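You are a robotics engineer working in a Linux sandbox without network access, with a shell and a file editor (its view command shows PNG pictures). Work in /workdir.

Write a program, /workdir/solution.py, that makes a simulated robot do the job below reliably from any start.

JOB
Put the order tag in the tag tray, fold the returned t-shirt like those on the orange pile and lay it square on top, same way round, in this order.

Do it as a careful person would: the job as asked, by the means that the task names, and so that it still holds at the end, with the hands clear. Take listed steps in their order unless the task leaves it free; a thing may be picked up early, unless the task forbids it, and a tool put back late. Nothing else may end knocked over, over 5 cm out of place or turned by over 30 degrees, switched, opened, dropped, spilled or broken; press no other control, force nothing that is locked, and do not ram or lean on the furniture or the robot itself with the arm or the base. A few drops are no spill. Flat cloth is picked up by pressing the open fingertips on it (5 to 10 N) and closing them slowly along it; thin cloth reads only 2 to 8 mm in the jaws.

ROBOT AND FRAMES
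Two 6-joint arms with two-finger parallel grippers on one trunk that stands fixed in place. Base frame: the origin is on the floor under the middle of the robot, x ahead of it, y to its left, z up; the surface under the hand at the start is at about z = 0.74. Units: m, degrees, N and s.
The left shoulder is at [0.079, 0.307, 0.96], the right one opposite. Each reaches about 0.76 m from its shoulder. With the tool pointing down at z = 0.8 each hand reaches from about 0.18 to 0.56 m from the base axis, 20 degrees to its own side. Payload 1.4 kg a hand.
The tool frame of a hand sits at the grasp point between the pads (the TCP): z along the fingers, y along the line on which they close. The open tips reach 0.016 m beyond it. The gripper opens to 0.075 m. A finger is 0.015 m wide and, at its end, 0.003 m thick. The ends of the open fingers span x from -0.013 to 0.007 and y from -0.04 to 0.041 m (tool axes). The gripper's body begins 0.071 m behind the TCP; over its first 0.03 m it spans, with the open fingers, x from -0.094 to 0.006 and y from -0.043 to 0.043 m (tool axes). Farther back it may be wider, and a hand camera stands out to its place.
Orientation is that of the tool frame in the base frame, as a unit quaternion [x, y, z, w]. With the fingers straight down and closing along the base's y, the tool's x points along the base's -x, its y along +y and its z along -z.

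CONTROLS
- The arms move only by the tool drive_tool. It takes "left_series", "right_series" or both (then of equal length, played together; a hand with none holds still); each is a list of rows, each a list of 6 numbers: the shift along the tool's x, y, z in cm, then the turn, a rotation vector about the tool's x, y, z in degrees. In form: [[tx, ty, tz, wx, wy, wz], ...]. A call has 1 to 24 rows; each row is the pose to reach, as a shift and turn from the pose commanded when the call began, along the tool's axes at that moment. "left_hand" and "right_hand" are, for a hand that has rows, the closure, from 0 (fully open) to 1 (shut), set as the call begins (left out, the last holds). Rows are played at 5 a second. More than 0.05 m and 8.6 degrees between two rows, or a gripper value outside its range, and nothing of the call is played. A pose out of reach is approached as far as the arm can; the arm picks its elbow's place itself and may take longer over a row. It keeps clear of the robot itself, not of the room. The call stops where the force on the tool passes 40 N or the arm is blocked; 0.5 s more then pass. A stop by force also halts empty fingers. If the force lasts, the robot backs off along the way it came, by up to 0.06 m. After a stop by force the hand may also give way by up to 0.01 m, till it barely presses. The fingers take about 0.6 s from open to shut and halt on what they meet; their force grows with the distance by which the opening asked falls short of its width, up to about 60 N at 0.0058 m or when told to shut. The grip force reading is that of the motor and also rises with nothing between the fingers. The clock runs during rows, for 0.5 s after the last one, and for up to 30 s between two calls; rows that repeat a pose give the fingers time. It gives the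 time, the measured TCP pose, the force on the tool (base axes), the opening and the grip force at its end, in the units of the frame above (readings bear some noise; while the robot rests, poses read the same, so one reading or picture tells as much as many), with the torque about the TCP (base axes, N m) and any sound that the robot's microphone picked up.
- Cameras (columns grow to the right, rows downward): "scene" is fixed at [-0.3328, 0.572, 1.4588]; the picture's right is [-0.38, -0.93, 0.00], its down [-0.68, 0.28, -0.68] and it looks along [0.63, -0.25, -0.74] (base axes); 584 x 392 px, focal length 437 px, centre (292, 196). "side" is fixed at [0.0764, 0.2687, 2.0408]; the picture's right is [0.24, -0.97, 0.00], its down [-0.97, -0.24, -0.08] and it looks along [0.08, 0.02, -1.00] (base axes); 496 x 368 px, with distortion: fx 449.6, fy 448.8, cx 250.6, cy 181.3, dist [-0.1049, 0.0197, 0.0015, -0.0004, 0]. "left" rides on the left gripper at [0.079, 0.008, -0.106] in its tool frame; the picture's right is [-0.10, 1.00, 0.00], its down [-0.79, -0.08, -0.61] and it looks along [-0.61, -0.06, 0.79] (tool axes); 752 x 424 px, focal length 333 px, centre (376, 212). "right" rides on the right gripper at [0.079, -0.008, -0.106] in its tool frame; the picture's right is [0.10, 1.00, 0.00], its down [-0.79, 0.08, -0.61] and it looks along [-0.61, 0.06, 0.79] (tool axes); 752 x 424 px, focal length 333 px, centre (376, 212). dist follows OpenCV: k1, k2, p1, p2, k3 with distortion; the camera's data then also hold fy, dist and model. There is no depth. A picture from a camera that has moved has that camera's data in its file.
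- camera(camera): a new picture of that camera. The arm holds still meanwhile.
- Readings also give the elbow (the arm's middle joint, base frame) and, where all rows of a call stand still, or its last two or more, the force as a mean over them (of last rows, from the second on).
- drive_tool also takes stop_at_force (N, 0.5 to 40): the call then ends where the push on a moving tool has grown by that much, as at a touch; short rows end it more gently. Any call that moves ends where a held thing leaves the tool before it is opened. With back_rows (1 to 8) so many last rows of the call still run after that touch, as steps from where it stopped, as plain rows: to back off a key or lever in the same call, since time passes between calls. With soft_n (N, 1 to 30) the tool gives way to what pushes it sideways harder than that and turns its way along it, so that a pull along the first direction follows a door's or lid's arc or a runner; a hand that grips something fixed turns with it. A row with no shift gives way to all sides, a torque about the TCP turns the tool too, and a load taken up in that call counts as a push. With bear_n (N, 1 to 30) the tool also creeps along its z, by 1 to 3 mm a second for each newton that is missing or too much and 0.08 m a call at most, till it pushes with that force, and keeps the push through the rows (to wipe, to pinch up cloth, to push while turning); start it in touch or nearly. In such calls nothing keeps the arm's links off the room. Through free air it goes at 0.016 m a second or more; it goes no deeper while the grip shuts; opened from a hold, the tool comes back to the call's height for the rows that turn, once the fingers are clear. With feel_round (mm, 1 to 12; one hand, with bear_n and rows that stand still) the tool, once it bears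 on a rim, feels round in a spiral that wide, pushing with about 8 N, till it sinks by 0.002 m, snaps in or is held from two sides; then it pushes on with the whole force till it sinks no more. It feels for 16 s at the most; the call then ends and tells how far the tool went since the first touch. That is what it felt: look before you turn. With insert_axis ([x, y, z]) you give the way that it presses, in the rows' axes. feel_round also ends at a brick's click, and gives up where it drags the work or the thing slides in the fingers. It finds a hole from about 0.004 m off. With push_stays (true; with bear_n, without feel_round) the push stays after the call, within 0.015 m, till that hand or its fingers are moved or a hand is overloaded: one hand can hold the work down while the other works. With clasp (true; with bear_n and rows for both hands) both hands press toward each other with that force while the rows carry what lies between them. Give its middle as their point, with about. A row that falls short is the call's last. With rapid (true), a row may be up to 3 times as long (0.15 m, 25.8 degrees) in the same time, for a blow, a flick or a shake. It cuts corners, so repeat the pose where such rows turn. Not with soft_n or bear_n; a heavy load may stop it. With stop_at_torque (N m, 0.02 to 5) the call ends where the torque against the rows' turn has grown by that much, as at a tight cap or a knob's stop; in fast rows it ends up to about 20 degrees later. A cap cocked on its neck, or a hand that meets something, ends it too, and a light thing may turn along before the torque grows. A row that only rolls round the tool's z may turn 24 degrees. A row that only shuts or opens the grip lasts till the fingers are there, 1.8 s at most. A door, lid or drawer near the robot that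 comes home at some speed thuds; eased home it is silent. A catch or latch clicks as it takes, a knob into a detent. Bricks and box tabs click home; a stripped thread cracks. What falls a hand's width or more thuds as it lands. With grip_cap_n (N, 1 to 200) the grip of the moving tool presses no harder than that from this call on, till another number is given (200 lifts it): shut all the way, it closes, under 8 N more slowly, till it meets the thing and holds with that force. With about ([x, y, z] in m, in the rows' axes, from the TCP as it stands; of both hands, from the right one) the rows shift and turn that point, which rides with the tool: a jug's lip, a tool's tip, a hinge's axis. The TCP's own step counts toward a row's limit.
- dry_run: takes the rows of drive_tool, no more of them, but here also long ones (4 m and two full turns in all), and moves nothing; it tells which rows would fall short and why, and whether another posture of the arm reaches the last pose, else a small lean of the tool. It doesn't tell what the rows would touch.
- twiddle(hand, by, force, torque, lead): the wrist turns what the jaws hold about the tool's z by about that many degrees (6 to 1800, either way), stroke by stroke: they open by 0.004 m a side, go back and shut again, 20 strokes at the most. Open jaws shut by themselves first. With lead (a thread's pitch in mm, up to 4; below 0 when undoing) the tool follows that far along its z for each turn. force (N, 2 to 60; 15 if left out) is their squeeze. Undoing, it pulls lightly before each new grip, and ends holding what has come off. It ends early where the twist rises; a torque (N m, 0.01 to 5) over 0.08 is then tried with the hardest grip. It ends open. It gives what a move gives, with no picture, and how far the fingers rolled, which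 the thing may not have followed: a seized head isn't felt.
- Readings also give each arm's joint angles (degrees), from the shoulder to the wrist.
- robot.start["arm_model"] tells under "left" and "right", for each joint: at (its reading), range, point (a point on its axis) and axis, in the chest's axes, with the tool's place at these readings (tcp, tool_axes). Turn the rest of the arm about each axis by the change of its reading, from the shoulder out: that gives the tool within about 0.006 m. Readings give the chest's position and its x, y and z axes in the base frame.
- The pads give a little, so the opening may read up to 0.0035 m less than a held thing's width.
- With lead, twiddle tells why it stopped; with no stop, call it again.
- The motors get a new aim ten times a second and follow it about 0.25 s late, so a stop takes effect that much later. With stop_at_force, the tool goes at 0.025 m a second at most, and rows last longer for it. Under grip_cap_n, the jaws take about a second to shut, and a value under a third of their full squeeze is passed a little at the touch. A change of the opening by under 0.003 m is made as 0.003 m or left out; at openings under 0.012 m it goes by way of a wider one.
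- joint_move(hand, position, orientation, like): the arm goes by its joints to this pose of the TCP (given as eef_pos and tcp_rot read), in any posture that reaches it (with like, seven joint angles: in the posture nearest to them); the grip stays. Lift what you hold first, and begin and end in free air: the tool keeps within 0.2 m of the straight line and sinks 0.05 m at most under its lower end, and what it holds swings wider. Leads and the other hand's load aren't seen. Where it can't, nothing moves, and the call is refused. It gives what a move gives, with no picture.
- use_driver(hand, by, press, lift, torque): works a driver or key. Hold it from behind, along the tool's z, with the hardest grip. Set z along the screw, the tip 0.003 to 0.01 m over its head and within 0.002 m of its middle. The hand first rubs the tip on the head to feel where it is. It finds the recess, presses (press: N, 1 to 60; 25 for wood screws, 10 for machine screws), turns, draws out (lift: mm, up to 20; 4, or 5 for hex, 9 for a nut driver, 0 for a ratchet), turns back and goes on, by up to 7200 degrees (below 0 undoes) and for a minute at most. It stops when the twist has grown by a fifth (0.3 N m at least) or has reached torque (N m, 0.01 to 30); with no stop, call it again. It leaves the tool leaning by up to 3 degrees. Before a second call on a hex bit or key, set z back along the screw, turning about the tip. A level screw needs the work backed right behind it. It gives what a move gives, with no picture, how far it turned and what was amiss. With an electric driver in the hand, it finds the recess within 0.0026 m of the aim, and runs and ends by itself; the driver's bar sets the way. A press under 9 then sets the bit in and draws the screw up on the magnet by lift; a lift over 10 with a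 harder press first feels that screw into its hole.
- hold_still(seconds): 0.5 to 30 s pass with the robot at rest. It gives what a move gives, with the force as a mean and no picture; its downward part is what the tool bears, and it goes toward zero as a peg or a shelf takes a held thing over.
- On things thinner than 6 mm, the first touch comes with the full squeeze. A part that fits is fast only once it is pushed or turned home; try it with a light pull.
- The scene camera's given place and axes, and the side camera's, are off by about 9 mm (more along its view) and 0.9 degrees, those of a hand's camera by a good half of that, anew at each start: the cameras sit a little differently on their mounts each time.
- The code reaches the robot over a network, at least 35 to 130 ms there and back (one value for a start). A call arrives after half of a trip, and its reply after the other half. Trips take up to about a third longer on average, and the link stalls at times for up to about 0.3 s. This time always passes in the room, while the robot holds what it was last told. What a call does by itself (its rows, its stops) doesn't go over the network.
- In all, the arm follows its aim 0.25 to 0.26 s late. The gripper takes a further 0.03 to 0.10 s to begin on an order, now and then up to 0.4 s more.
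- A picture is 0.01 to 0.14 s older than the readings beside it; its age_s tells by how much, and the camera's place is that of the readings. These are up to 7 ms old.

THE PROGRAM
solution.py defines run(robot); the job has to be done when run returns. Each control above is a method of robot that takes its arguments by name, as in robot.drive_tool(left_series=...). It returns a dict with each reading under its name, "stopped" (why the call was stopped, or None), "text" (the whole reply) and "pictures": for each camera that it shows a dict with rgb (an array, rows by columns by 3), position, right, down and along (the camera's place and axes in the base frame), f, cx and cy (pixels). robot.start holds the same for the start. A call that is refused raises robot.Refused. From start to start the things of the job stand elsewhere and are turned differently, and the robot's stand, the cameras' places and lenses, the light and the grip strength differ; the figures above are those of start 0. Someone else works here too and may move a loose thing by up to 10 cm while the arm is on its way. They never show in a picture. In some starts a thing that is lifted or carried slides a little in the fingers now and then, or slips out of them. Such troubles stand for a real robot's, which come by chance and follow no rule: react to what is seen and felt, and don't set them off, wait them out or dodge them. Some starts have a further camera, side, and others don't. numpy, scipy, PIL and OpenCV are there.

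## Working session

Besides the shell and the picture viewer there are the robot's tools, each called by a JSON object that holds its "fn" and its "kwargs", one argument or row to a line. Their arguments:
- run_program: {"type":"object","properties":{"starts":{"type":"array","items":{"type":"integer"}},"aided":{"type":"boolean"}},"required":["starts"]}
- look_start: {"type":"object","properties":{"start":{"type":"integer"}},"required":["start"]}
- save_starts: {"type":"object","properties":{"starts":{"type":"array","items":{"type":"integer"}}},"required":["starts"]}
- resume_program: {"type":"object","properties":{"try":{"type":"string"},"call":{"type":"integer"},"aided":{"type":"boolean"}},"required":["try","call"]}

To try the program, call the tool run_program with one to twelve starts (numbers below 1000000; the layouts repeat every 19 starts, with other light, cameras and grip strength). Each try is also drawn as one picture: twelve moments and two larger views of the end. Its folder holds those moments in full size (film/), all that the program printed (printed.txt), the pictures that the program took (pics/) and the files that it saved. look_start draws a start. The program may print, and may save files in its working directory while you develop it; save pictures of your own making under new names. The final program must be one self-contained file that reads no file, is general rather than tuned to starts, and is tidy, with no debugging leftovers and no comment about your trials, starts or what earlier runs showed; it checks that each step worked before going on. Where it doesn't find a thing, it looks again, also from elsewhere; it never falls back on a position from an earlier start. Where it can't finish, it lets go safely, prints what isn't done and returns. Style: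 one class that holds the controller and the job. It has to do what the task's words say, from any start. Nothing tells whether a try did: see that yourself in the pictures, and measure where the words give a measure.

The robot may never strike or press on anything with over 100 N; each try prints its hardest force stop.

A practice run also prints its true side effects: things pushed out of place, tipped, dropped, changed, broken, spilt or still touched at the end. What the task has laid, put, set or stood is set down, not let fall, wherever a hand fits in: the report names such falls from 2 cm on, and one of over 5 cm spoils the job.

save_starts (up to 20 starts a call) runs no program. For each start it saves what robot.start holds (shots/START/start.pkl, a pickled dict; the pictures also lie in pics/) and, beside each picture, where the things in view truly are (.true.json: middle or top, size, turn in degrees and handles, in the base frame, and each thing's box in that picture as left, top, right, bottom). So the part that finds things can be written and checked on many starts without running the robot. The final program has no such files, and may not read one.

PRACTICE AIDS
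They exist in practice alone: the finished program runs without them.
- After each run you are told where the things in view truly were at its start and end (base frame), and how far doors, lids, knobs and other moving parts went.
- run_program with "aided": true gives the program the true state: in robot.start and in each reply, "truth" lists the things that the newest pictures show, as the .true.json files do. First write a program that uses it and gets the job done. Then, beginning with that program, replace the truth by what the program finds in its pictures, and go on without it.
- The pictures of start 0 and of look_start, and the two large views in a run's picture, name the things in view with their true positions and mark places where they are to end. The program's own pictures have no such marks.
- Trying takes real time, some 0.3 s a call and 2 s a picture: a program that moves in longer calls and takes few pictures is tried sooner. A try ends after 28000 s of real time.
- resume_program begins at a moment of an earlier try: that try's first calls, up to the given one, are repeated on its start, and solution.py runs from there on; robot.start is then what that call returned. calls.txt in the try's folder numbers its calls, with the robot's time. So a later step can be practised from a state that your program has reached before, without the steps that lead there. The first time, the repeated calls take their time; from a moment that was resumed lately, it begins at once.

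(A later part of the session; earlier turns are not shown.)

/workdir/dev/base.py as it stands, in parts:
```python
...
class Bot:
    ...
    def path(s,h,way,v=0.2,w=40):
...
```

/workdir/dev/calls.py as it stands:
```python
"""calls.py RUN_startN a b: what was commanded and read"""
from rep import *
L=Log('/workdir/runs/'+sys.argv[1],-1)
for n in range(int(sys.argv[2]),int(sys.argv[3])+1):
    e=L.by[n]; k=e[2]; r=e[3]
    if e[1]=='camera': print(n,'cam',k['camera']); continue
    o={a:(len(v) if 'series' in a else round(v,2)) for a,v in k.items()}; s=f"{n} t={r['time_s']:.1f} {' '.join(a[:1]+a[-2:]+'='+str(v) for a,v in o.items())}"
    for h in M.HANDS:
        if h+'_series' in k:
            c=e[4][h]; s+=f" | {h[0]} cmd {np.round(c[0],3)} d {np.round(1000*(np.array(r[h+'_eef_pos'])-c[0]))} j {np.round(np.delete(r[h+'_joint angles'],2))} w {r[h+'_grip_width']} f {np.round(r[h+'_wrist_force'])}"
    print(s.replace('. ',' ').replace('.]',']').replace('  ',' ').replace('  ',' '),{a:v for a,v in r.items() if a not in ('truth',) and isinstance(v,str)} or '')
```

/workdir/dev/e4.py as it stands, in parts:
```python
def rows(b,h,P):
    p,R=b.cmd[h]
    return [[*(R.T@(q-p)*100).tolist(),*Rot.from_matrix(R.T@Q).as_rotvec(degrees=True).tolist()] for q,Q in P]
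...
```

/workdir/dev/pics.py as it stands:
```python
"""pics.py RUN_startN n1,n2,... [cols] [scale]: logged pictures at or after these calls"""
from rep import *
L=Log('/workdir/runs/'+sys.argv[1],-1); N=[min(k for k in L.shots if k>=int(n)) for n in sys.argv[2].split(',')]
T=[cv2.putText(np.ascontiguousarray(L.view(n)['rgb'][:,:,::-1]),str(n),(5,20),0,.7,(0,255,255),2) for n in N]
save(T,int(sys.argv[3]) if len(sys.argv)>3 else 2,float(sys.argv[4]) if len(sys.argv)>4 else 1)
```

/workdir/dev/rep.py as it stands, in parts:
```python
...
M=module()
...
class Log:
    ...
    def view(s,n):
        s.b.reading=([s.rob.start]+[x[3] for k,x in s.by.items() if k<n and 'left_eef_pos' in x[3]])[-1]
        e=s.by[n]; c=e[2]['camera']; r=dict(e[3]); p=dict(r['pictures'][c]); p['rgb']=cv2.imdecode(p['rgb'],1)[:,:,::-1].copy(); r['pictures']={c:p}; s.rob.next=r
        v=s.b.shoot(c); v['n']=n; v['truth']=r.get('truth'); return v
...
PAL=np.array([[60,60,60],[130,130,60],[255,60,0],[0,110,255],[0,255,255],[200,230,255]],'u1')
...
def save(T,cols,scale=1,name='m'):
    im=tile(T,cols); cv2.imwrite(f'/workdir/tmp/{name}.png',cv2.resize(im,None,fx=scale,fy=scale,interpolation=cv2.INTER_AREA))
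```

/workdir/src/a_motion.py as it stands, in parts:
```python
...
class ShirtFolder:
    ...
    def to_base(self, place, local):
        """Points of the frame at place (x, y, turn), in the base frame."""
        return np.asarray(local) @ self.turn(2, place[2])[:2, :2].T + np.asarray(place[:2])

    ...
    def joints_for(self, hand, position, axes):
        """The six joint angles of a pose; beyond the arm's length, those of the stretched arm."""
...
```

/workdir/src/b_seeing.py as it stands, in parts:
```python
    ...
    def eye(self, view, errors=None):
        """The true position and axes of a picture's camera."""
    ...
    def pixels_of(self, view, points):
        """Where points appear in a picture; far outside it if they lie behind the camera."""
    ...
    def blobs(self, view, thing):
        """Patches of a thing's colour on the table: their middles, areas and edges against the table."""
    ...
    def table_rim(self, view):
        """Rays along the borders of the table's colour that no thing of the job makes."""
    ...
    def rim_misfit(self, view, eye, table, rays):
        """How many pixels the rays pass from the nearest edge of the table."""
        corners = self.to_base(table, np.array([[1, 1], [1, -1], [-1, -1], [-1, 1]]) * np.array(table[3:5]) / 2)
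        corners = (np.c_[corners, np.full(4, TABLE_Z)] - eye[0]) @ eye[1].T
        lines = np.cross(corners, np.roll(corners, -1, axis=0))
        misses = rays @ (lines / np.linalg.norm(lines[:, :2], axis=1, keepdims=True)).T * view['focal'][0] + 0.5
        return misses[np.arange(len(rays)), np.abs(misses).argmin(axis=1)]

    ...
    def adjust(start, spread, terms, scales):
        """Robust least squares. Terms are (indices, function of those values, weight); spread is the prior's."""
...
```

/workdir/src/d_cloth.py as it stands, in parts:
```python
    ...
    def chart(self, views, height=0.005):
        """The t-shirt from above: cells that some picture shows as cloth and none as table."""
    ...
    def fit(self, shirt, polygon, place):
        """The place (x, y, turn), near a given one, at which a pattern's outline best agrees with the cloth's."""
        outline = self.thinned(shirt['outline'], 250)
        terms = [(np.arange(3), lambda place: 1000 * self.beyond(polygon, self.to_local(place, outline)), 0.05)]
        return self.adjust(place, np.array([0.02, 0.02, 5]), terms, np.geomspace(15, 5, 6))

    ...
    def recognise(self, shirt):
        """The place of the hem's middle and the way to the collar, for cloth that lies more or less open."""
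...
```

```bash
cd /workdir/dev && export OMP_NUM_THREADS=1; python calls.py 034_start21 510 526 | cut -c1-190; echo; python calls.py 034_start31 302 318 | cut -c1-190; echo; python calls.py 034_start27 376 386 | cut -c1-190;  python pics.py 034_start27 388,390,392,394,396,398 3 0.8
```

```text
510 t=716.7 res=1 | r cmd [ 0.344 -0.145 0.812] d [-2 1 2] j [ 32 28 109 42 90 -16] w 0.0748 f [ 0 -0 5] 
511 t=717.4 res=1 | r cmd [ 0.344 -0.145 0.807] d [-3 1 4] j [ 32 28 109 41 90 -16] w 0.0748 f [ 1 -0 12] 
512 t=718.3 res=1 | r cmd [ 0.344 -0.145 0.803] d [-3 1 7] j [ 32 29 109 41 90 -16] w 0.0748 f [ 3 1 18] 
513 t=719.2 res=2 | r cmd [ 0.344 -0.124 0.802] d [ -4 -14 10] j [ 34 31 106 44 93 -16] w 0.0745 f [ 2 -4 18] 
514 t=720.2 res=2 | r cmd [ 0.344 -0.104 0.801] d [ -4 -30 12] j [ 36 33 102 48 97 -15] w 0.074 f [ 6 -7 20] 
515 t=721.2 res=2 | r cmd [ 0.344 -0.084 0.802] d [-10 -32 12] j [ 39 35 99 50 96 -12] w 0.0742 f [ 3 -5 17] 
516 t=722.2 res=2 | r cmd [ 0.345 -0.064 0.8 ] d [-14 -34 13] j [ 41 38 94 53 96 -10] w 0.0745 f [ 1 -7 16] 
517 t=723.2 res=2 | r cmd [ 0.347 -0.043 0.798] d [-17 -38 15] j [43 41 89 57 96 -8] w 0.0745 f [-0 -8 17] 
518 t=724.1 res=2 | r cmd [ 0.349 -0.023 0.797] d [-20 -42 16] j [44 44 84 60 95 -7] w 0.0745 f [-0 -8 17] 
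519 t=725.1 res=2 | r cmd [ 0.351 -0.003 0.796] d [-22 -42 17] j [46 48 78 63 94 -5] w 0.0745 f [-0 -8 17] 
520 t=726.0 res=2 | r cmd [0.354 0.017 0.794] d [-24 -45 19] j [47 51 72 66 94 -4] w 0.0745 f [-2 -9 16] 
521 t=727.0 res=2 | r cmd [0.357 0.037 0.792] d [-25 -47 20] j [49 56 63 71 94 -2] w 0.0745 f [ -3 -10 18] 
522 t=728.0 res=2 | r cmd [0.36 0.057 0.791] d [-26 -48 21] j [50 61 53 76 93 -1] w 0.0745 f [-3 -8 18] 
523 t=729.0 res=2 | r cmd [0.364 0.076 0.791] d [-27 -49 22] j [51 68 40 83 93 0] w 0.0745 f [-2 -9 18] 
524 t=730.2 res=2 | r cmd [0.365 0.092 0.789] d [-20 -40 27] j [51 74 27 86 91 -1] w 0.0751 f [-4 -6 9] {'stopped': 'stopped in row 2 (right hand): the force on the tool passed its limit at 
525 t=730.9 res=1 | r cmd [0.345 0.052 0.816] d [-0 -0 0] j [51 73 27 86 91 -0] w 0.0748 f [3 2 7] {'stops so far': '1, the hardest at 40 N'}
526 t=732.5 res=5 | r cmd [0.344 0.05 0.896] d [-4 -2 -4] j [52 57 40 83 92 0] w 0.0751 f [-0 -1 -0] {'stops so far': '1, the hardest at 40 N'}

302 t=402.4 res=2 | r cmd [ 0.362 -0.272 0.798] d [ 52 -18 7] j [ 2 28 111 31 95 19] w 0.0744 f [ 7 -8 23] 
303 t=403.4 res=2 | r cmd [ 0.348 -0.258 0.8 ] d [ 52 -17 7] j [ 4 25 115 30 95 20] w 0.0744 f [ 7 -8 23] 
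304 t=404.3 res=2 | r cmd [ 0.334 -0.244 0.801] d [ 47 -15 6] j [ 7 23 118 29 95 22] w 0.0744 f [ 7 -5 21] 
305 t=405.3 res=2 | r cmd [ 0.321 -0.229 0.802] d [ 42 -12 6] j [ 10 20 121 30 95 23] w 0.0744 f [ 7 -5 17] 
306 t=406.2 res=2 | r cmd [ 0.307 -0.215 0.8 ] d [ 42 -10 7] j [ 14 20 123 30 95 25] w 0.0744 f [ 7 -8 24] 
307 t=407.2 res=2 | r cmd [ 0.294 -0.2 0.802] d [41 -9 6] j [ 17 18 125 30 95 27] w 0.0744 f [ 8 -8 20] 
308 t=408.1 res=2 | r cmd [ 0.28 -0.186 0.802] d [39 -6 6] j [ 21 16 127 30 95 29] w 0.0744 f [ 7 -6 22] 
309 t=409.1 res=2 | r cmd [ 0.267 -0.172 0.803] d [36 -5 6] j [ 26 15 129 29 96 32] w 0.0744 f [ 7 -7 23] 
310 t=410.0 res=2 | r cmd [ 0.254 -0.157 0.804] d [ 6 -2 2] j [ 30 15 130 34 91 34] w 0.0747 f [-1 -1 0] 
311 t=411.0 res=2 | r cmd [ 0.271 -0.147 0.8 ] d [-11 -7 4] j [ 30 20 125 39 90 34] w 0.0747 f [-0 1 4] 
312 t=411.9 res=2 | r cmd [ 0.289 -0.141 0.795] d [-18 -10 7] j [ 30 24 121 41 90 33] w 0.075 f [-5 -2 7] 
313 t=412.7 res=1 | r cmd [ 0.297 -0.138 0.79 ] d [-24 -12 11] j [ 29 25 119 43 89 33] w 0.0747 f [-5 -4 13] 
314 t=413.4 res=1 | r cmd [ 0.303 -0.136 0.786] d [-30 -14 14] j [ 29 27 117 45 89 32] w 0.0747 f [-4 -3 18] 
315 t=414.2 res=1 | r cmd [ 0.308 -0.134 0.785] d [-35 -15 16] j [ 29 28 116 46 88 32] w 0.0747 f [-5 -4 20] 
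316 t=415.0 res=1 | r cmd [ 0.313 -0.133 0.785] d [-39 -16 16] j [ 29 29 115 47 88 31] w 0.0747 f [-6 -3 19] 
317 t=416.3 res=4 | r cmd [ 0.274 -0.15 0.784] d [-9 -6 11] j [ 29 22 125 37 89 32] w 0.0744 f [ 2 4 33] 
318 t=418.1 res=6 | r cmd [ 0.273 -0.15 0.88 ] d [-1 0 2] j [ 30 10 117 54 90 33] w 0.0747 f [ 0 -0 -2] 

376 t=515.9 res=2 | r cmd [ 0.318 -0.092 0.805] d [13 -8 7] j [ 34 31 104 44 92 27] w 0.0737 f [ 6 -6 20] 
377 t=516.9 res=2 | r cmd [ 0.307 -0.076 0.805] d [12 -9 7] j [ 37 32 103 44 92 30] w 0.0735 f [ 5 -8 21] 
378 t=517.9 res=2 | r cmd [ 0.297 -0.059 0.805] d [11 -8 7] j [ 40 32 102 45 92 32] w 0.0735 f [ 6 -8 19] 
379 t=518.9 res=2 | r cmd [ 0.288 -0.041 0.805] d [ 8 -10 8] j [ 43 34 101 47 92 34] w 0.0737 f [ 4 -6 18] 
380 t=519.9 res=2 | r cmd [ 0.285 -0.029 0.804] d [ 11 -20 10] j [45 34 99 49 94 35] w 0.0731 f [ 7 -10 25] 
381 t=520.7 res=1 | r cmd [ 0.282 -0.019 0.807] d [ 2 -13 7] j [46 35 97 50 91 37] w 0.0738 f [ 4 -4 13] 
382 t=521.5 res=1 | r cmd [ 0.291 -0.026 0.803] d [-5 -6 9] j [45 36 97 50 89 36] w 0.0739 f [ 1 -4 16] 
383 t=522.3 res=1 | r cmd [ 0.298 -0.032 0.801] d [-9 -2 11] j [44 36 97 50 87 35] w 0.0741 f [-2 1 18] 
384 t=523.1 res=1 | r cmd [ 0.303 -0.037 0.8 ] d [-13 2 12] j [43 36 97 50 86 35] w 0.0739 f [-1 3 19] 
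385 t=524.1 res=2 | r cmd [ 0.29 -0.035 0.8 ] d [-3 1 11] j [44 35 99 47 88 36] w 0.074 f [ 2 3 22] 
386 t=525.7 res=5 | r cmd [ 0.289 -0.036 0.892] d [ 0 0 -2] j [44 28 91 62 88 35] w 0.0743 f [ 0 -1 -1] 
```

View /workdir/tmp/m.png

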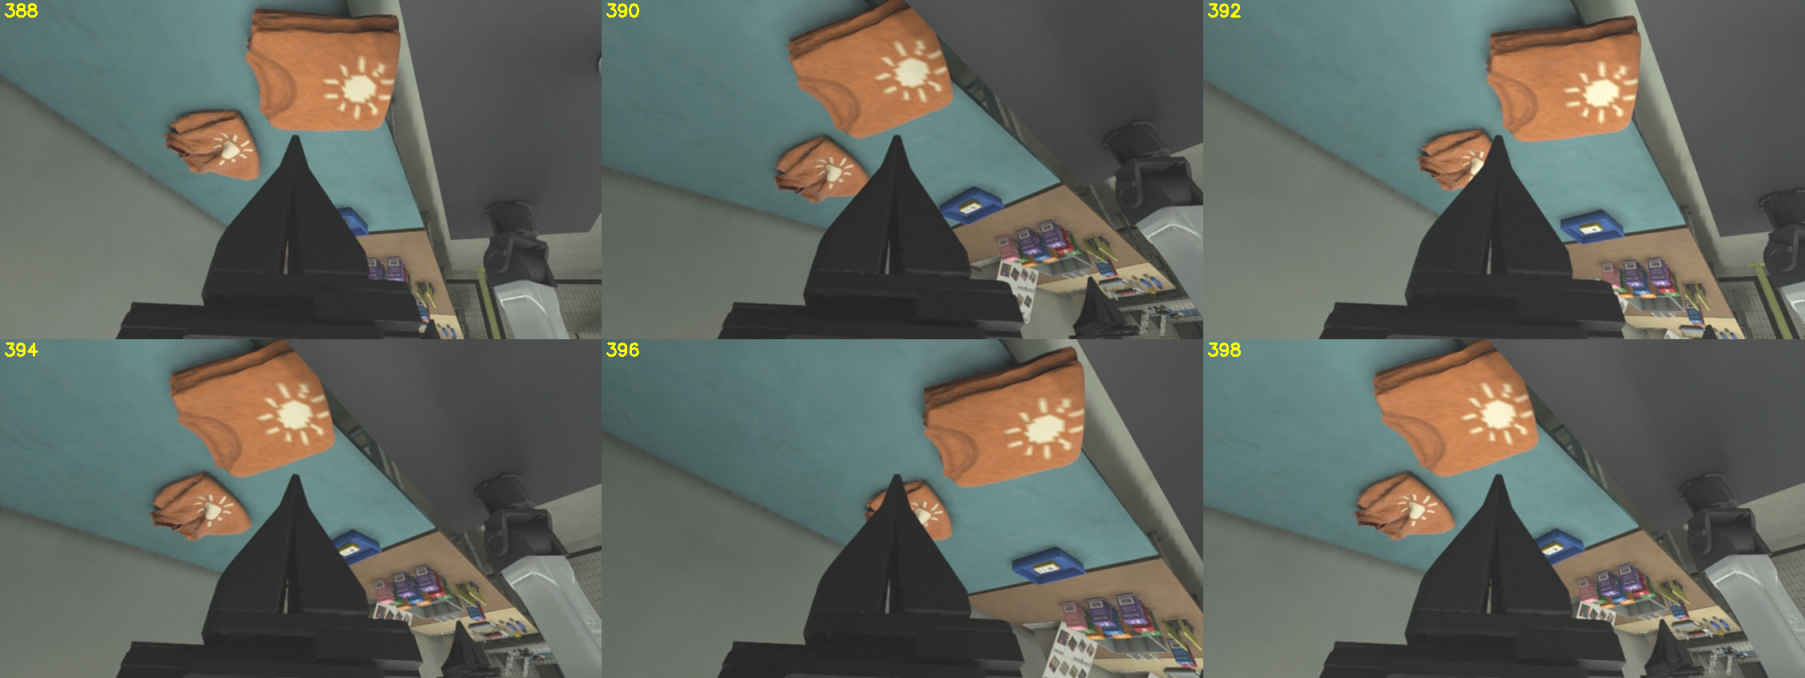

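```bash
cd /workdir/dev && export OMP_NUM_THREADS=1; cat ../tmp/t10.py; cat > ../tmp/t18.py <<'EOF'
import sys; sys.path.insert(0,'/workdir/dev')
from rep import *
L=Log('/workdir/runs/034_start27',-1); b=L.b; T=[]
for n in (388,390):
    v=L.view(n); T.append(PAL[v['labels']]); print([(x['middle'],x['whole']) for x in b.blobs(v,'pile')])
L=Log('/workdir/runs/034_start34',-1); b=L.b
for n,tag,d in L.data:
    if tag=='shirt' and n in(265,296,370):
        V=[L.view(k) for k in d['views']]; sh=b.chart(V); p=b.fit(sh,M.SHIRT,b.recognise(sh)); print(n,p,sh['area'])
        im=np.zeros((424,752,3),'u1'); px=lambda q:np.round(np.stack([(0.4-q[...,1])/.0015,(0.78-q[...,0])/.0015],-1)).astype(np.int32)
        cv2.polylines(im,[px(sh['outline'])],True,(255,255,255)); cv2.polylines(im,[px(b.to_base(p,M.SHIRT))],True,(0,255,0)); T.append(im)
        if n==296: T+= [PAL[v['labels']] for v in V[:4]]
save(T,3,0.8)
EOF
python ../tmp/t18.py
```

```text
import sys; sys.path.insert(0,'/workdir/dev')
from rep import *
import re
from scipy.spatial.transform import Rotation as R
ok=[]
for d in sorted(glob.glob('/workdir/runs/032_*')):
    L=Log(d,-1); b=L.b; prev=None; rd=None
    for n,e in L.by.items():
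        if e[1]=='drive_tool' and rd is not None:
            msg=' '.join(v for k,v in e[3].items() if isinstance(v,str)); k=e[2]; N=len(k.get('left_series') or k.get('right_series')); G=[]
            for i in range(N):
                P={}
                for h in M.HANDS:
                    if h+'_series' in k:
                        last=np.array(k[h+'_series'][-1]); A=e[4][h][1]@R.from_rotvec(last[3:],degrees=True).as_matrix().T; p=e[4][h][0]-A@last[:3]/100
                        r=np.array(k[h+'_series'][i]); P[h]=(p+A@r[:3]/100,A@R.from_rotvec(r[3:],degrees=True).as_matrix())
                    else: P[h]=e[4][h]
                try: G.append(b.arms_gap(P))
                except TypeError: G.append(9)
            m=re.search(r'row (\d+)',msg)
            if msg and 'left the tool' not in msg: print(d[-7:],n,re.sub(r'\(1 is at the shoulder\)|; the commanded.*','',msg)[:95],np.round(G[max(0,int(m[1])-3):int(m[1])],3) if m else '')
            elif min(G)<0.03: ok.append(round(min(G),3))
        rd=1
print(sorted(ok))
[(array([0.603, 0.058]), 0.9968944099378882), (array([0.297, 0.235]), 0.3120837297811608)]
[(array([0.6  , 0.059]), 0.9252669039145908), (array([ 0.309, -0.026]), 0.6333333333333333)]
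265 [  0.643   0.005 181.548] 0.1307125
296 [  0.608   0.001 180.157] 0.12337500000000001
370 [  0.632   0.002 180.881] 0.12941875
```

View /workdir/tmp/m.png

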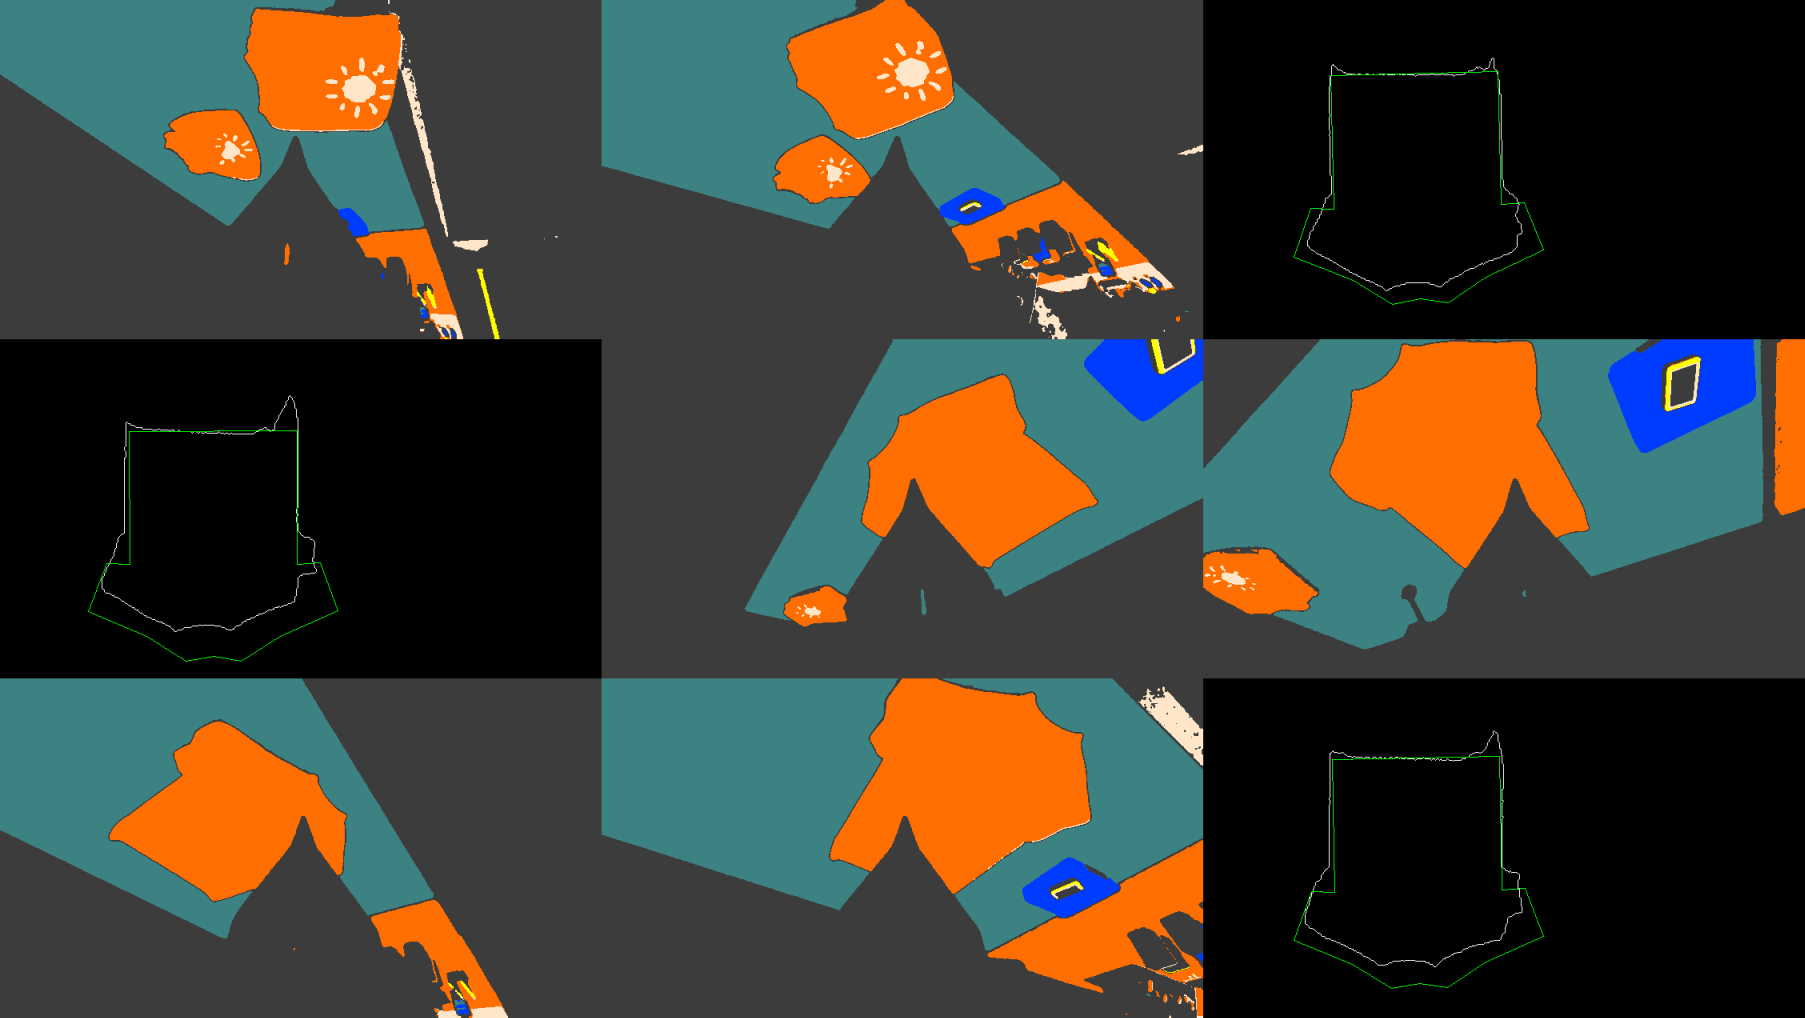

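```bash
cd /workdir/dev && export OMP_NUM_THREADS=1; cat > ../tmp/t18.py <<'EOF'
import sys; sys.path.insert(0,'/workdir/dev')
from rep import *
L=Log('/workdir/runs/034_start34',-1); b=L.b; T=[]; print(b.errors)
for n,tag,d in L.data:
    if tag=='shirt' and n in(296,):
        V=[L.view(k) for k in d['views']]; sh=b.chart(V); print(d['truth']['own_corners'])
        for v in V:
            im=np.ascontiguousarray(v['rgb'][:,:,::-1]); o=sh['outline']; cv2.polylines(im,[b.pixels_of(v,np.c_[o,np.full(len(o),.745)]).astype(np.int32)],True,(255,255,255)); T.append(im); print(v['camera'],b.eye(v)[0])
save(T,3,0.84)
EOF
python ../tmp/t18.py
```

```text
{'left': array([ 0.62 ,  0.21 , -0.163,  0.   , -0.001, -0.004,  0.852,  0.507, -0.266,  4.786,  1.219,  3.023]), 'right': array([ 0.124, -0.386, -0.112,  0.003, -0.002, -0.005,  1.501,  0.85 , -0.417,  0.599, -1.064,  2.426]), 'scene': array([ 0.877, -0.192,  0.921,  0.003, -0.011,  0.005,  0.   ,  0.   ,  0.   ,  0.   ,  0.   ,  0.   ]), 'side': array([ 0.296,  0.811,  0.664, -0.006,  0.012,  0.005,  0.   ,  0.   ,  0.   ,  0.   ,  0.   ,  0.   ])}
[[0.683, 0.137, 0.742], [0.673, -0.157, 0.75], [0.349, -0.172, 0.741], [0.331, 0.171, 0.752]]
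left [0.121 0.239 1.149]
left [0.24  0.221 1.142]
right [ 0.112 -0.249  1.133]
right [ 0.237 -0.226  1.143]
scene [ 0.604 -0.543  1.356]
side [0.562 0.189 1.627]
```

View /workdir/tmp/m.png

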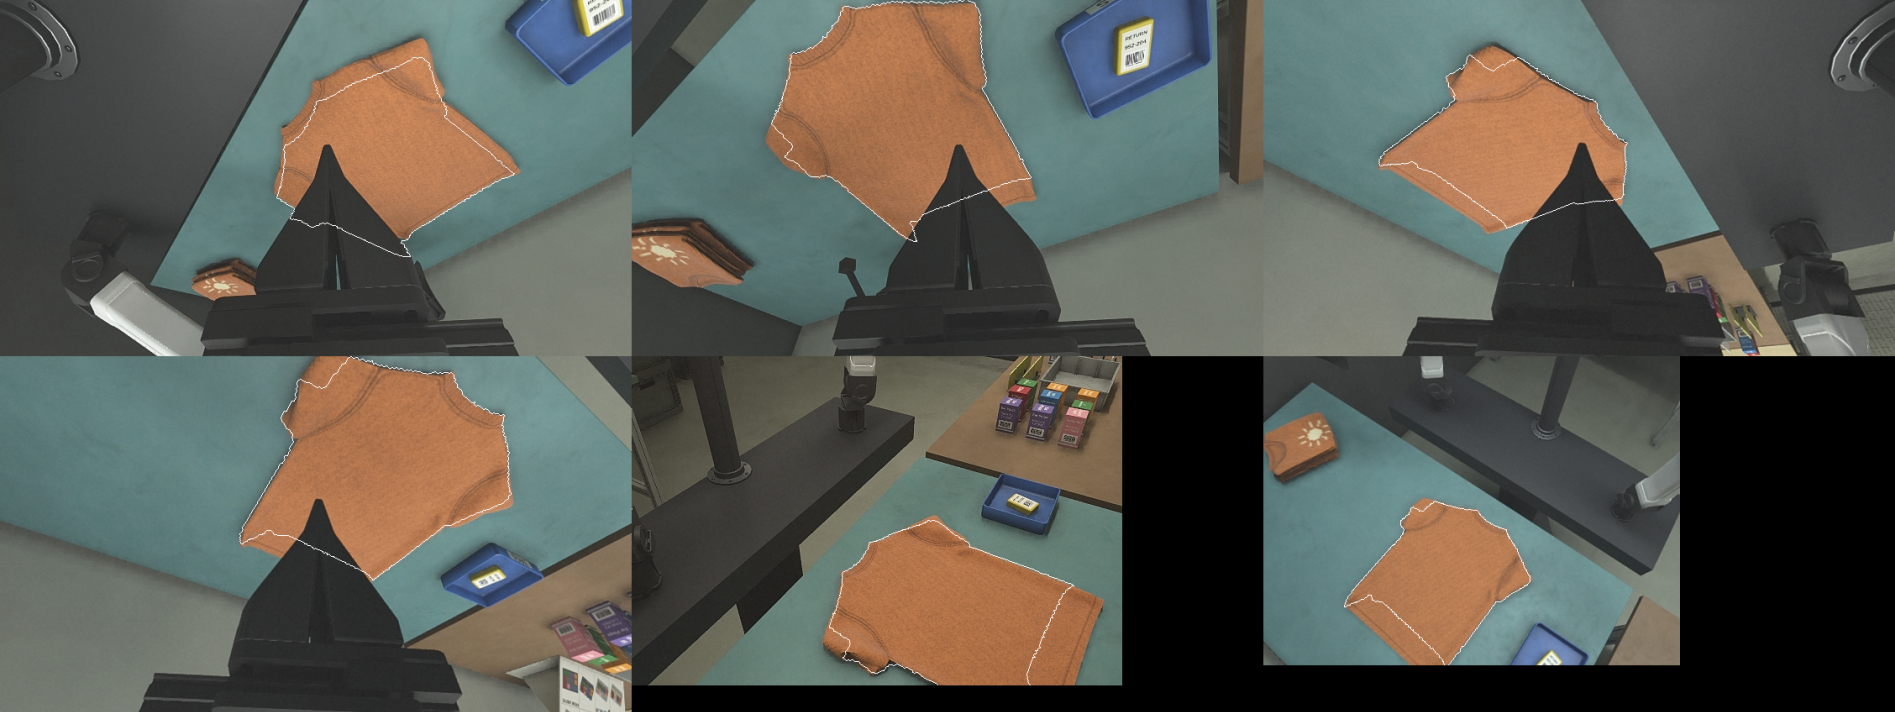

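```bash
cd /workdir/dev && export OMP_NUM_THREADS=1; cat > ../tmp/t19.py <<'EOF'
import sys; sys.path.insert(0,'/workdir/dev')
from rep import *
for st in sys.argv[1:]:
  L=Log('/workdir/runs/034_start'+st,-1); b=L.b; rows=[]
  ns=[n for n in L.shots if n<50]+[k for n,tag,d in L.data if tag=='shirt' and n<330 for k in d['views']]
  for n in ns:
    if L.by[n][2]['camera'] not in M.HANDS: continue
    v=L.view(n); h=v['camera']; rays=b.table_rim(v)
    if len(rays)<30: continue
    e0=b.errors[h]
    def f(x):
        e=e0.copy(); e[9:12]+=x; return b.rim_misfit(v,b.eye(v,e),b.table,rays)
    x=b.adjust(np.zeros(3),np.full(3,2.0),[(np.arange(3),f,0.03)],np.geomspace(30,2.5,8))
    j=b.joints_for(h,*v['tool']); rows.append((h,round(180-j[1]-j[2]-j[3]),j,x,n))
  print(st,{h:np.round(b.errors[h][6:],1).tolist() for h in M.HANDS})
  for h in M.HANDS:
    print('  ',h,' '.join(f"{t}:{x[0]:.1f}" for hh,t,j,x,n in sorted(rows,key=lambda r:r[1]) if hh==h))
    print('     j5',' '.join(f"{round(j[4])}:{x[1]:.1f}" for hh,t,j,x,n in sorted(rows,key=lambda r:r[2][5]) if hh==h))
EOF
python ../tmp/t19.py 34 21 23 > ../tmp/o1.txt & python ../tmp/t19.py 28 29 32 > ../tmp/o2.txt; wait; cat ../tmp/o1.txt ../tmp/o2.txt
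```

```text
34 {'left': [0.9, 0.5, -0.3, 4.8, 1.2, 3.0], 'right': [1.5, 0.9, -0.4, 0.6, -1.1, 2.4]}
   left 0:-0.2 0:-0.0 7:0.1 7:-0.5 7:-0.4 8:0.0 8:0.1 8:-0.2 9:-0.2 9:0.1 9:-0.1 9:-2.5 9:-4.3 9:0.1 10:0.1 10:0.1 15:0.2 17:0.5 24:-0.0 25:0.0 26:0.1 34:-0.0
     j5 2:-0.2 0:-0.1 2:-0.1 -1:0.1 -1:0.0 -1:0.1 -1:0.2 -1:0.1 -2:0.1 -1:0.1 -1:-0.3 -1:-0.4 -1:-0.3 -1:-0.1 -1:-0.3 0:-0.2 0:0.0 0:-0.1 0:0.3 -2:0.2 -1:0.0 0:-0.0
   right 1:-0.0 1:0.1 6:0.1 6:-0.0 7:-0.0 7:-0.1 7:-0.1 8:0.2 8:0.1 8:0.1 8:-0.1 11:0.0 11:0.1 11:0.0 11:0.1 11:-0.1 11:-0.0 11:0.1 11:0.0 22:-0.0 22:-0.0 22:-0.1 26:-0.0 30:0.0
     j5 0:0.2 2:-0.4 1:0.1 2:-0.0 1:-0.0 1:0.1 1:0.0 1:-0.1 1:0.0 1:-0.0 1:0.1 1:0.1 2:0.0 1:0.0 1:-0.2 1:0.0 0:-0.2 0:0.1 0:-0.1 0:0.1 -1:0.4 -1:-0.0 0:0.1 0:-0.3
21 {'left': [-1.3, 1.7, -1.8, -0.1, 0.3, 0.7], 'right': [-2.2, 1.4, -0.0, 0.7, 0.8, 2.4]}
   left -2:-0.3 0:0.1 6:-0.0 8:-0.2 8:0.1 8:-0.0 8:-0.0 8:-0.0 8:-0.0 8:-0.0 8:-0.0 8:0.0 8:-0.0 10:0.0 10:0.0 10:0.0 10:0.1 10:-0.0 10:0.1 10:0.1 24:-0.1 25:-0.0 26:0.1 28:-0.1 28:-0.0 44:-0.0
     j5 1:0.1 0:-0.1 1:-0.1 3:-0.0 0:-0.2 0:-0.3 0:-0.3 -1:-0.3 0:-0.0 -1:-0.3 0:-0.0 0:-0.4 0:-0.3 0:-0.0 0:-0.1 0:-0.1 0:-0.1 0:-0.1 0:-0.1 0:-0.0 0:-1.0 0:0.0 -3:-0.0 -1:-0.2 0:0.0 -3:-0.0
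   right 2:-0.1 3:0.0 6:0.1 8:0.2 8:0.0 8:0.2 8:0.0 8:0.0 8:0.0 8:0.0 8:0.0 8:0.0 9:0.0 12:0.3 12:0.3 12:0.3 12:0.3 12:0.3 12:0.3 12:0.3 22:-0.0 22:-0.0 26:0.1 31:-0.1
     j5 0:0.1 1:0.0 2:0.0 -1:-0.1 -1:-0.1 0:-0.1 -1:-0.0 0:-0.1 -1:-0.0 -1:-0.0 -1:-0.1 -1:-0.0 -1:-0.1 -1:-0.1 -1:-0.1 -1:-0.1 -1:-0.1 0:0.1 0:-0.2 0:0.3 1:0.0 -1:0.1 -2:-0.2 0:-0.0
23 {'left': [-2.8, 0.6, -1.3, -3.4, -1.0, 0.2], 'right': [-3.5, 1.3, -0.9, 2.9, -1.4, -1.8]}
   left 0:0.0 0:0.0 5:-0.1 6:0.1 6:-0.0 6:-0.1 6:-0.0 6:0.0 6:-0.0 6:-0.1 8:-0.3 8:0.1 8:-0.1 12:-0.1 12:-0.1 12:1.6 12:-0.1 12:1.3 12:0.7 13:-0.1 24:-0.0 26:-0.1 28:-0.1 34:0.0
     j5 0:0.1 2:-0.1 3:-0.2 0:-0.5 1:-0.2 -1:-0.4 1:-0.1 1:-0.4 0:-0.1 1:-0.4 1:-0.2 1:-0.0 1:-0.4 1:-0.5 1:-0.0 1:-0.0 1:-0.0 1:0.1 0:0.2 0:-0.9 1:-0.1 -2:0.0 -1:-0.2 0:0.0
   right 6:0.2 7:0.1 8:0.3 8:0.1 8:0.3 8:0.1 8:0.1 8:0.1 8:0.1 8:0.1 9:0.4 9:0.2 9:0.4 9:0.4 10:0.4 10:0.4 11:0.4 12:-0.1 13:0.4 14:-0.2 17:0.5 20:0.0 20:0.0 20:0.3 25:0.3 36:-0.1
     j5 1:0.1 1:-0.6 1:-0.2 1:-0.1 0:-0.6 0:0.3 1:0.1 0:0.3 2:-0.7 1:-0.5 1:-0.5 2:-0.7 1:-0.5 1:-0.5 2:-0.6 1:-0.5 2:-0.7 2:-0.8 2:-0.5 2:-0.7 3:-0.7 3:-0.4 -1:0.2 0:-0.3 -2:-0.2 -1:0.2
28 {'left': [0.5, 0.7, -0.1, -1.1, -0.0, 0.2], 'right': [-0.0, 0.6, 0.3, -1.4, 0.5, 0.2]}
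   left 0:-0.1 6:-0.1 6:0.0 7:0.2 7:0.2 7:0.2 7:0.2 7:0.2 8:-0.1 8:0.0 8:0.2 8:0.3 9:0.2 10:0.1 11:0.2 12:0.2 12:0.2 12:0.2 12:0.2 12:0.2 12:0.1 15:-0.6 22:-0.1 25:0.2 28:-0.2 35:0.0
     j5 2:0.1 0:-0.0 1:-0.0 0:0.2 0:0.2 0:0.2 0:0.2 0:-0.3 0:0.2 0:0.2 0:-0.1 0:0.4 0:0.1 0:0.1 0:0.1 0:0.2 0:0.1 0:-0.1 0:0.2 0:0.2 0:0.2 0:-0.5 0:0.1 -3:-0.1 -1:-0.0 0:0.1
   right 0:0.1 6:0.0 7:0.1 7:0.1 7:0.1 8:0.2 8:-0.1 8:0.0 8:0.1 8:0.1 8:0.1 9:0.1 10:0.0 11:0.1 12:-0.1 12:-0.0 12:-0.0 12:-0.0 12:-0.0 12:-0.0 15:0.1 18:-0.0 22:-0.1 22:0.0 24:0.1 25:0.1 32:0.0 38:-0.2
     j5 2:-0.4 1:0.2 0:0.2 1:-0.0 -1:0.0 -1:0.0 -1:0.0 0:0.2 0:0.0 -1:0.0 0:-0.0 -1:0.1 -1:0.1 -1:0.0 0:-0.0 0:-0.0 0:-0.0 0:-0.0 0:0.1 0:0.1 0:0.1 0:0.1 0:0.1 0:-0.0 -1:0.1 0:0.4 0:-0.1 -3:0.1
29 {'left': [-0.9, 1.5, -1.0, -1.7, -0.6, -1.4], 'right': [-1.2, 1.6, -0.4, 0.6, -0.8, 2.9]}
   left 0:0.0 0:0.0 6:-0.1 8:0.0 8:0.1 8:0.1 8:0.0 8:-0.6 8:-0.7 8:0.1 9:0.0 9:0.0 9:0.0 13:0.1 13:0.1 13:0.2 13:0.1 13:0.1 13:0.2 13:0.1 24:0.0 24:-0.0 25:0.1 26:0.0 28:-0.1 41:-0.0
     j5 2:0.2 0:0.0 1:-0.0 2:-0.1 0:0.1 0:-0.1 0:-0.8 0:0.0 0:-0.0 0:-0.0 0:-0.1 0:-0.0 1:-1.4 1:-1.3 1:0.0 1:0.0 1:-0.1 0:-0.3 1:0.0 0:-0.0 1:-0.0 1:-0.1 -2:0.0 -1:-0.1 0:-0.0 -3:0.1
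   right 2:-0.0 6:0.1 8:0.4 8:-0.0 8:0.1 8:0.1 8:0.0 8:0.0 8:0.0 8:0.0 8:0.0 8:0.0 12:0.2 12:0.2 12:0.2 12:0.3 12:0.2 12:0.3 12:0.2 17:-0.1 20:0.0 22:-0.1 27:0.1 41:-0.1
     j5 1:0.0 1:-0.0 2:0.0 1:-0.3 1:-0.2 1:-0.3 1:-0.2 1:-0.2 1:-0.2 1:-0.1 0:-0.1 1:-0.2 0:-0.1 1:-0.1 1:-0.1 1:-0.3 1:-0.2 0:0.1 0:0.3 0:0.1 0:-0.2 -1:-0.0 0:0.0 -2:0.0
32 {'left': [2.1, 1.1, -0.3, 1.1, -0.9, 0.1], 'right': [1.2, 0.1, 0.4, -1.8, -0.9, -3.8]}
   left 0:-0.0 0:-0.2 6:-0.2 8:-0.1 8:0.0 8:0.2 8:0.1 8:0.2 8:0.1 8:0.1 8:0.1 8:0.1 10:0.2 10:0.3 10:0.2 10:0.2 10:0.2 10:0.2 22:-0.1 27:0.1 28:-0.1 30:0.0
     j5 2:-0.1 0:0.0 2:-0.0 1:0.1 0:0.1 1:0.1 1:0.2 1:0.2 1:0.1 1:0.2 0:-0.1 0:-0.6 0:-0.1 1:0.2 1:0.1 1:0.0 1:0.1 0:0.1 1:0.1 -3:-0.1 -1:-0.3 0:0.1
   right 6:-0.0 8:0.0 8:-0.1 8:-0.1 8:-0.0 8:-0.0 8:-0.1 8:-0.0 9:-0.0 9:-0.0 12:0.0 13:-0.1 13:-0.2 13:-0.1 13:-0.1 13:-0.1 13:-0.1 14:0.0 20:-0.0 20:-0.0 24:0.1 26:-0.0 29:0.0 36:-0.1
     j5 1:0.1 2:-0.3 1:0.1 1:0.1 0:-0.1 0:0.1 0:0.1 0:0.1 1:0.0 1:0.0 1:0.0 0:0.1 1:0.1 1:0.1 1:0.0 1:0.0 1:0.1 1:0.0 1:0.1 1:0.1 -1:0.1 -1:0.2 -2:0.1 -1:0.0
```

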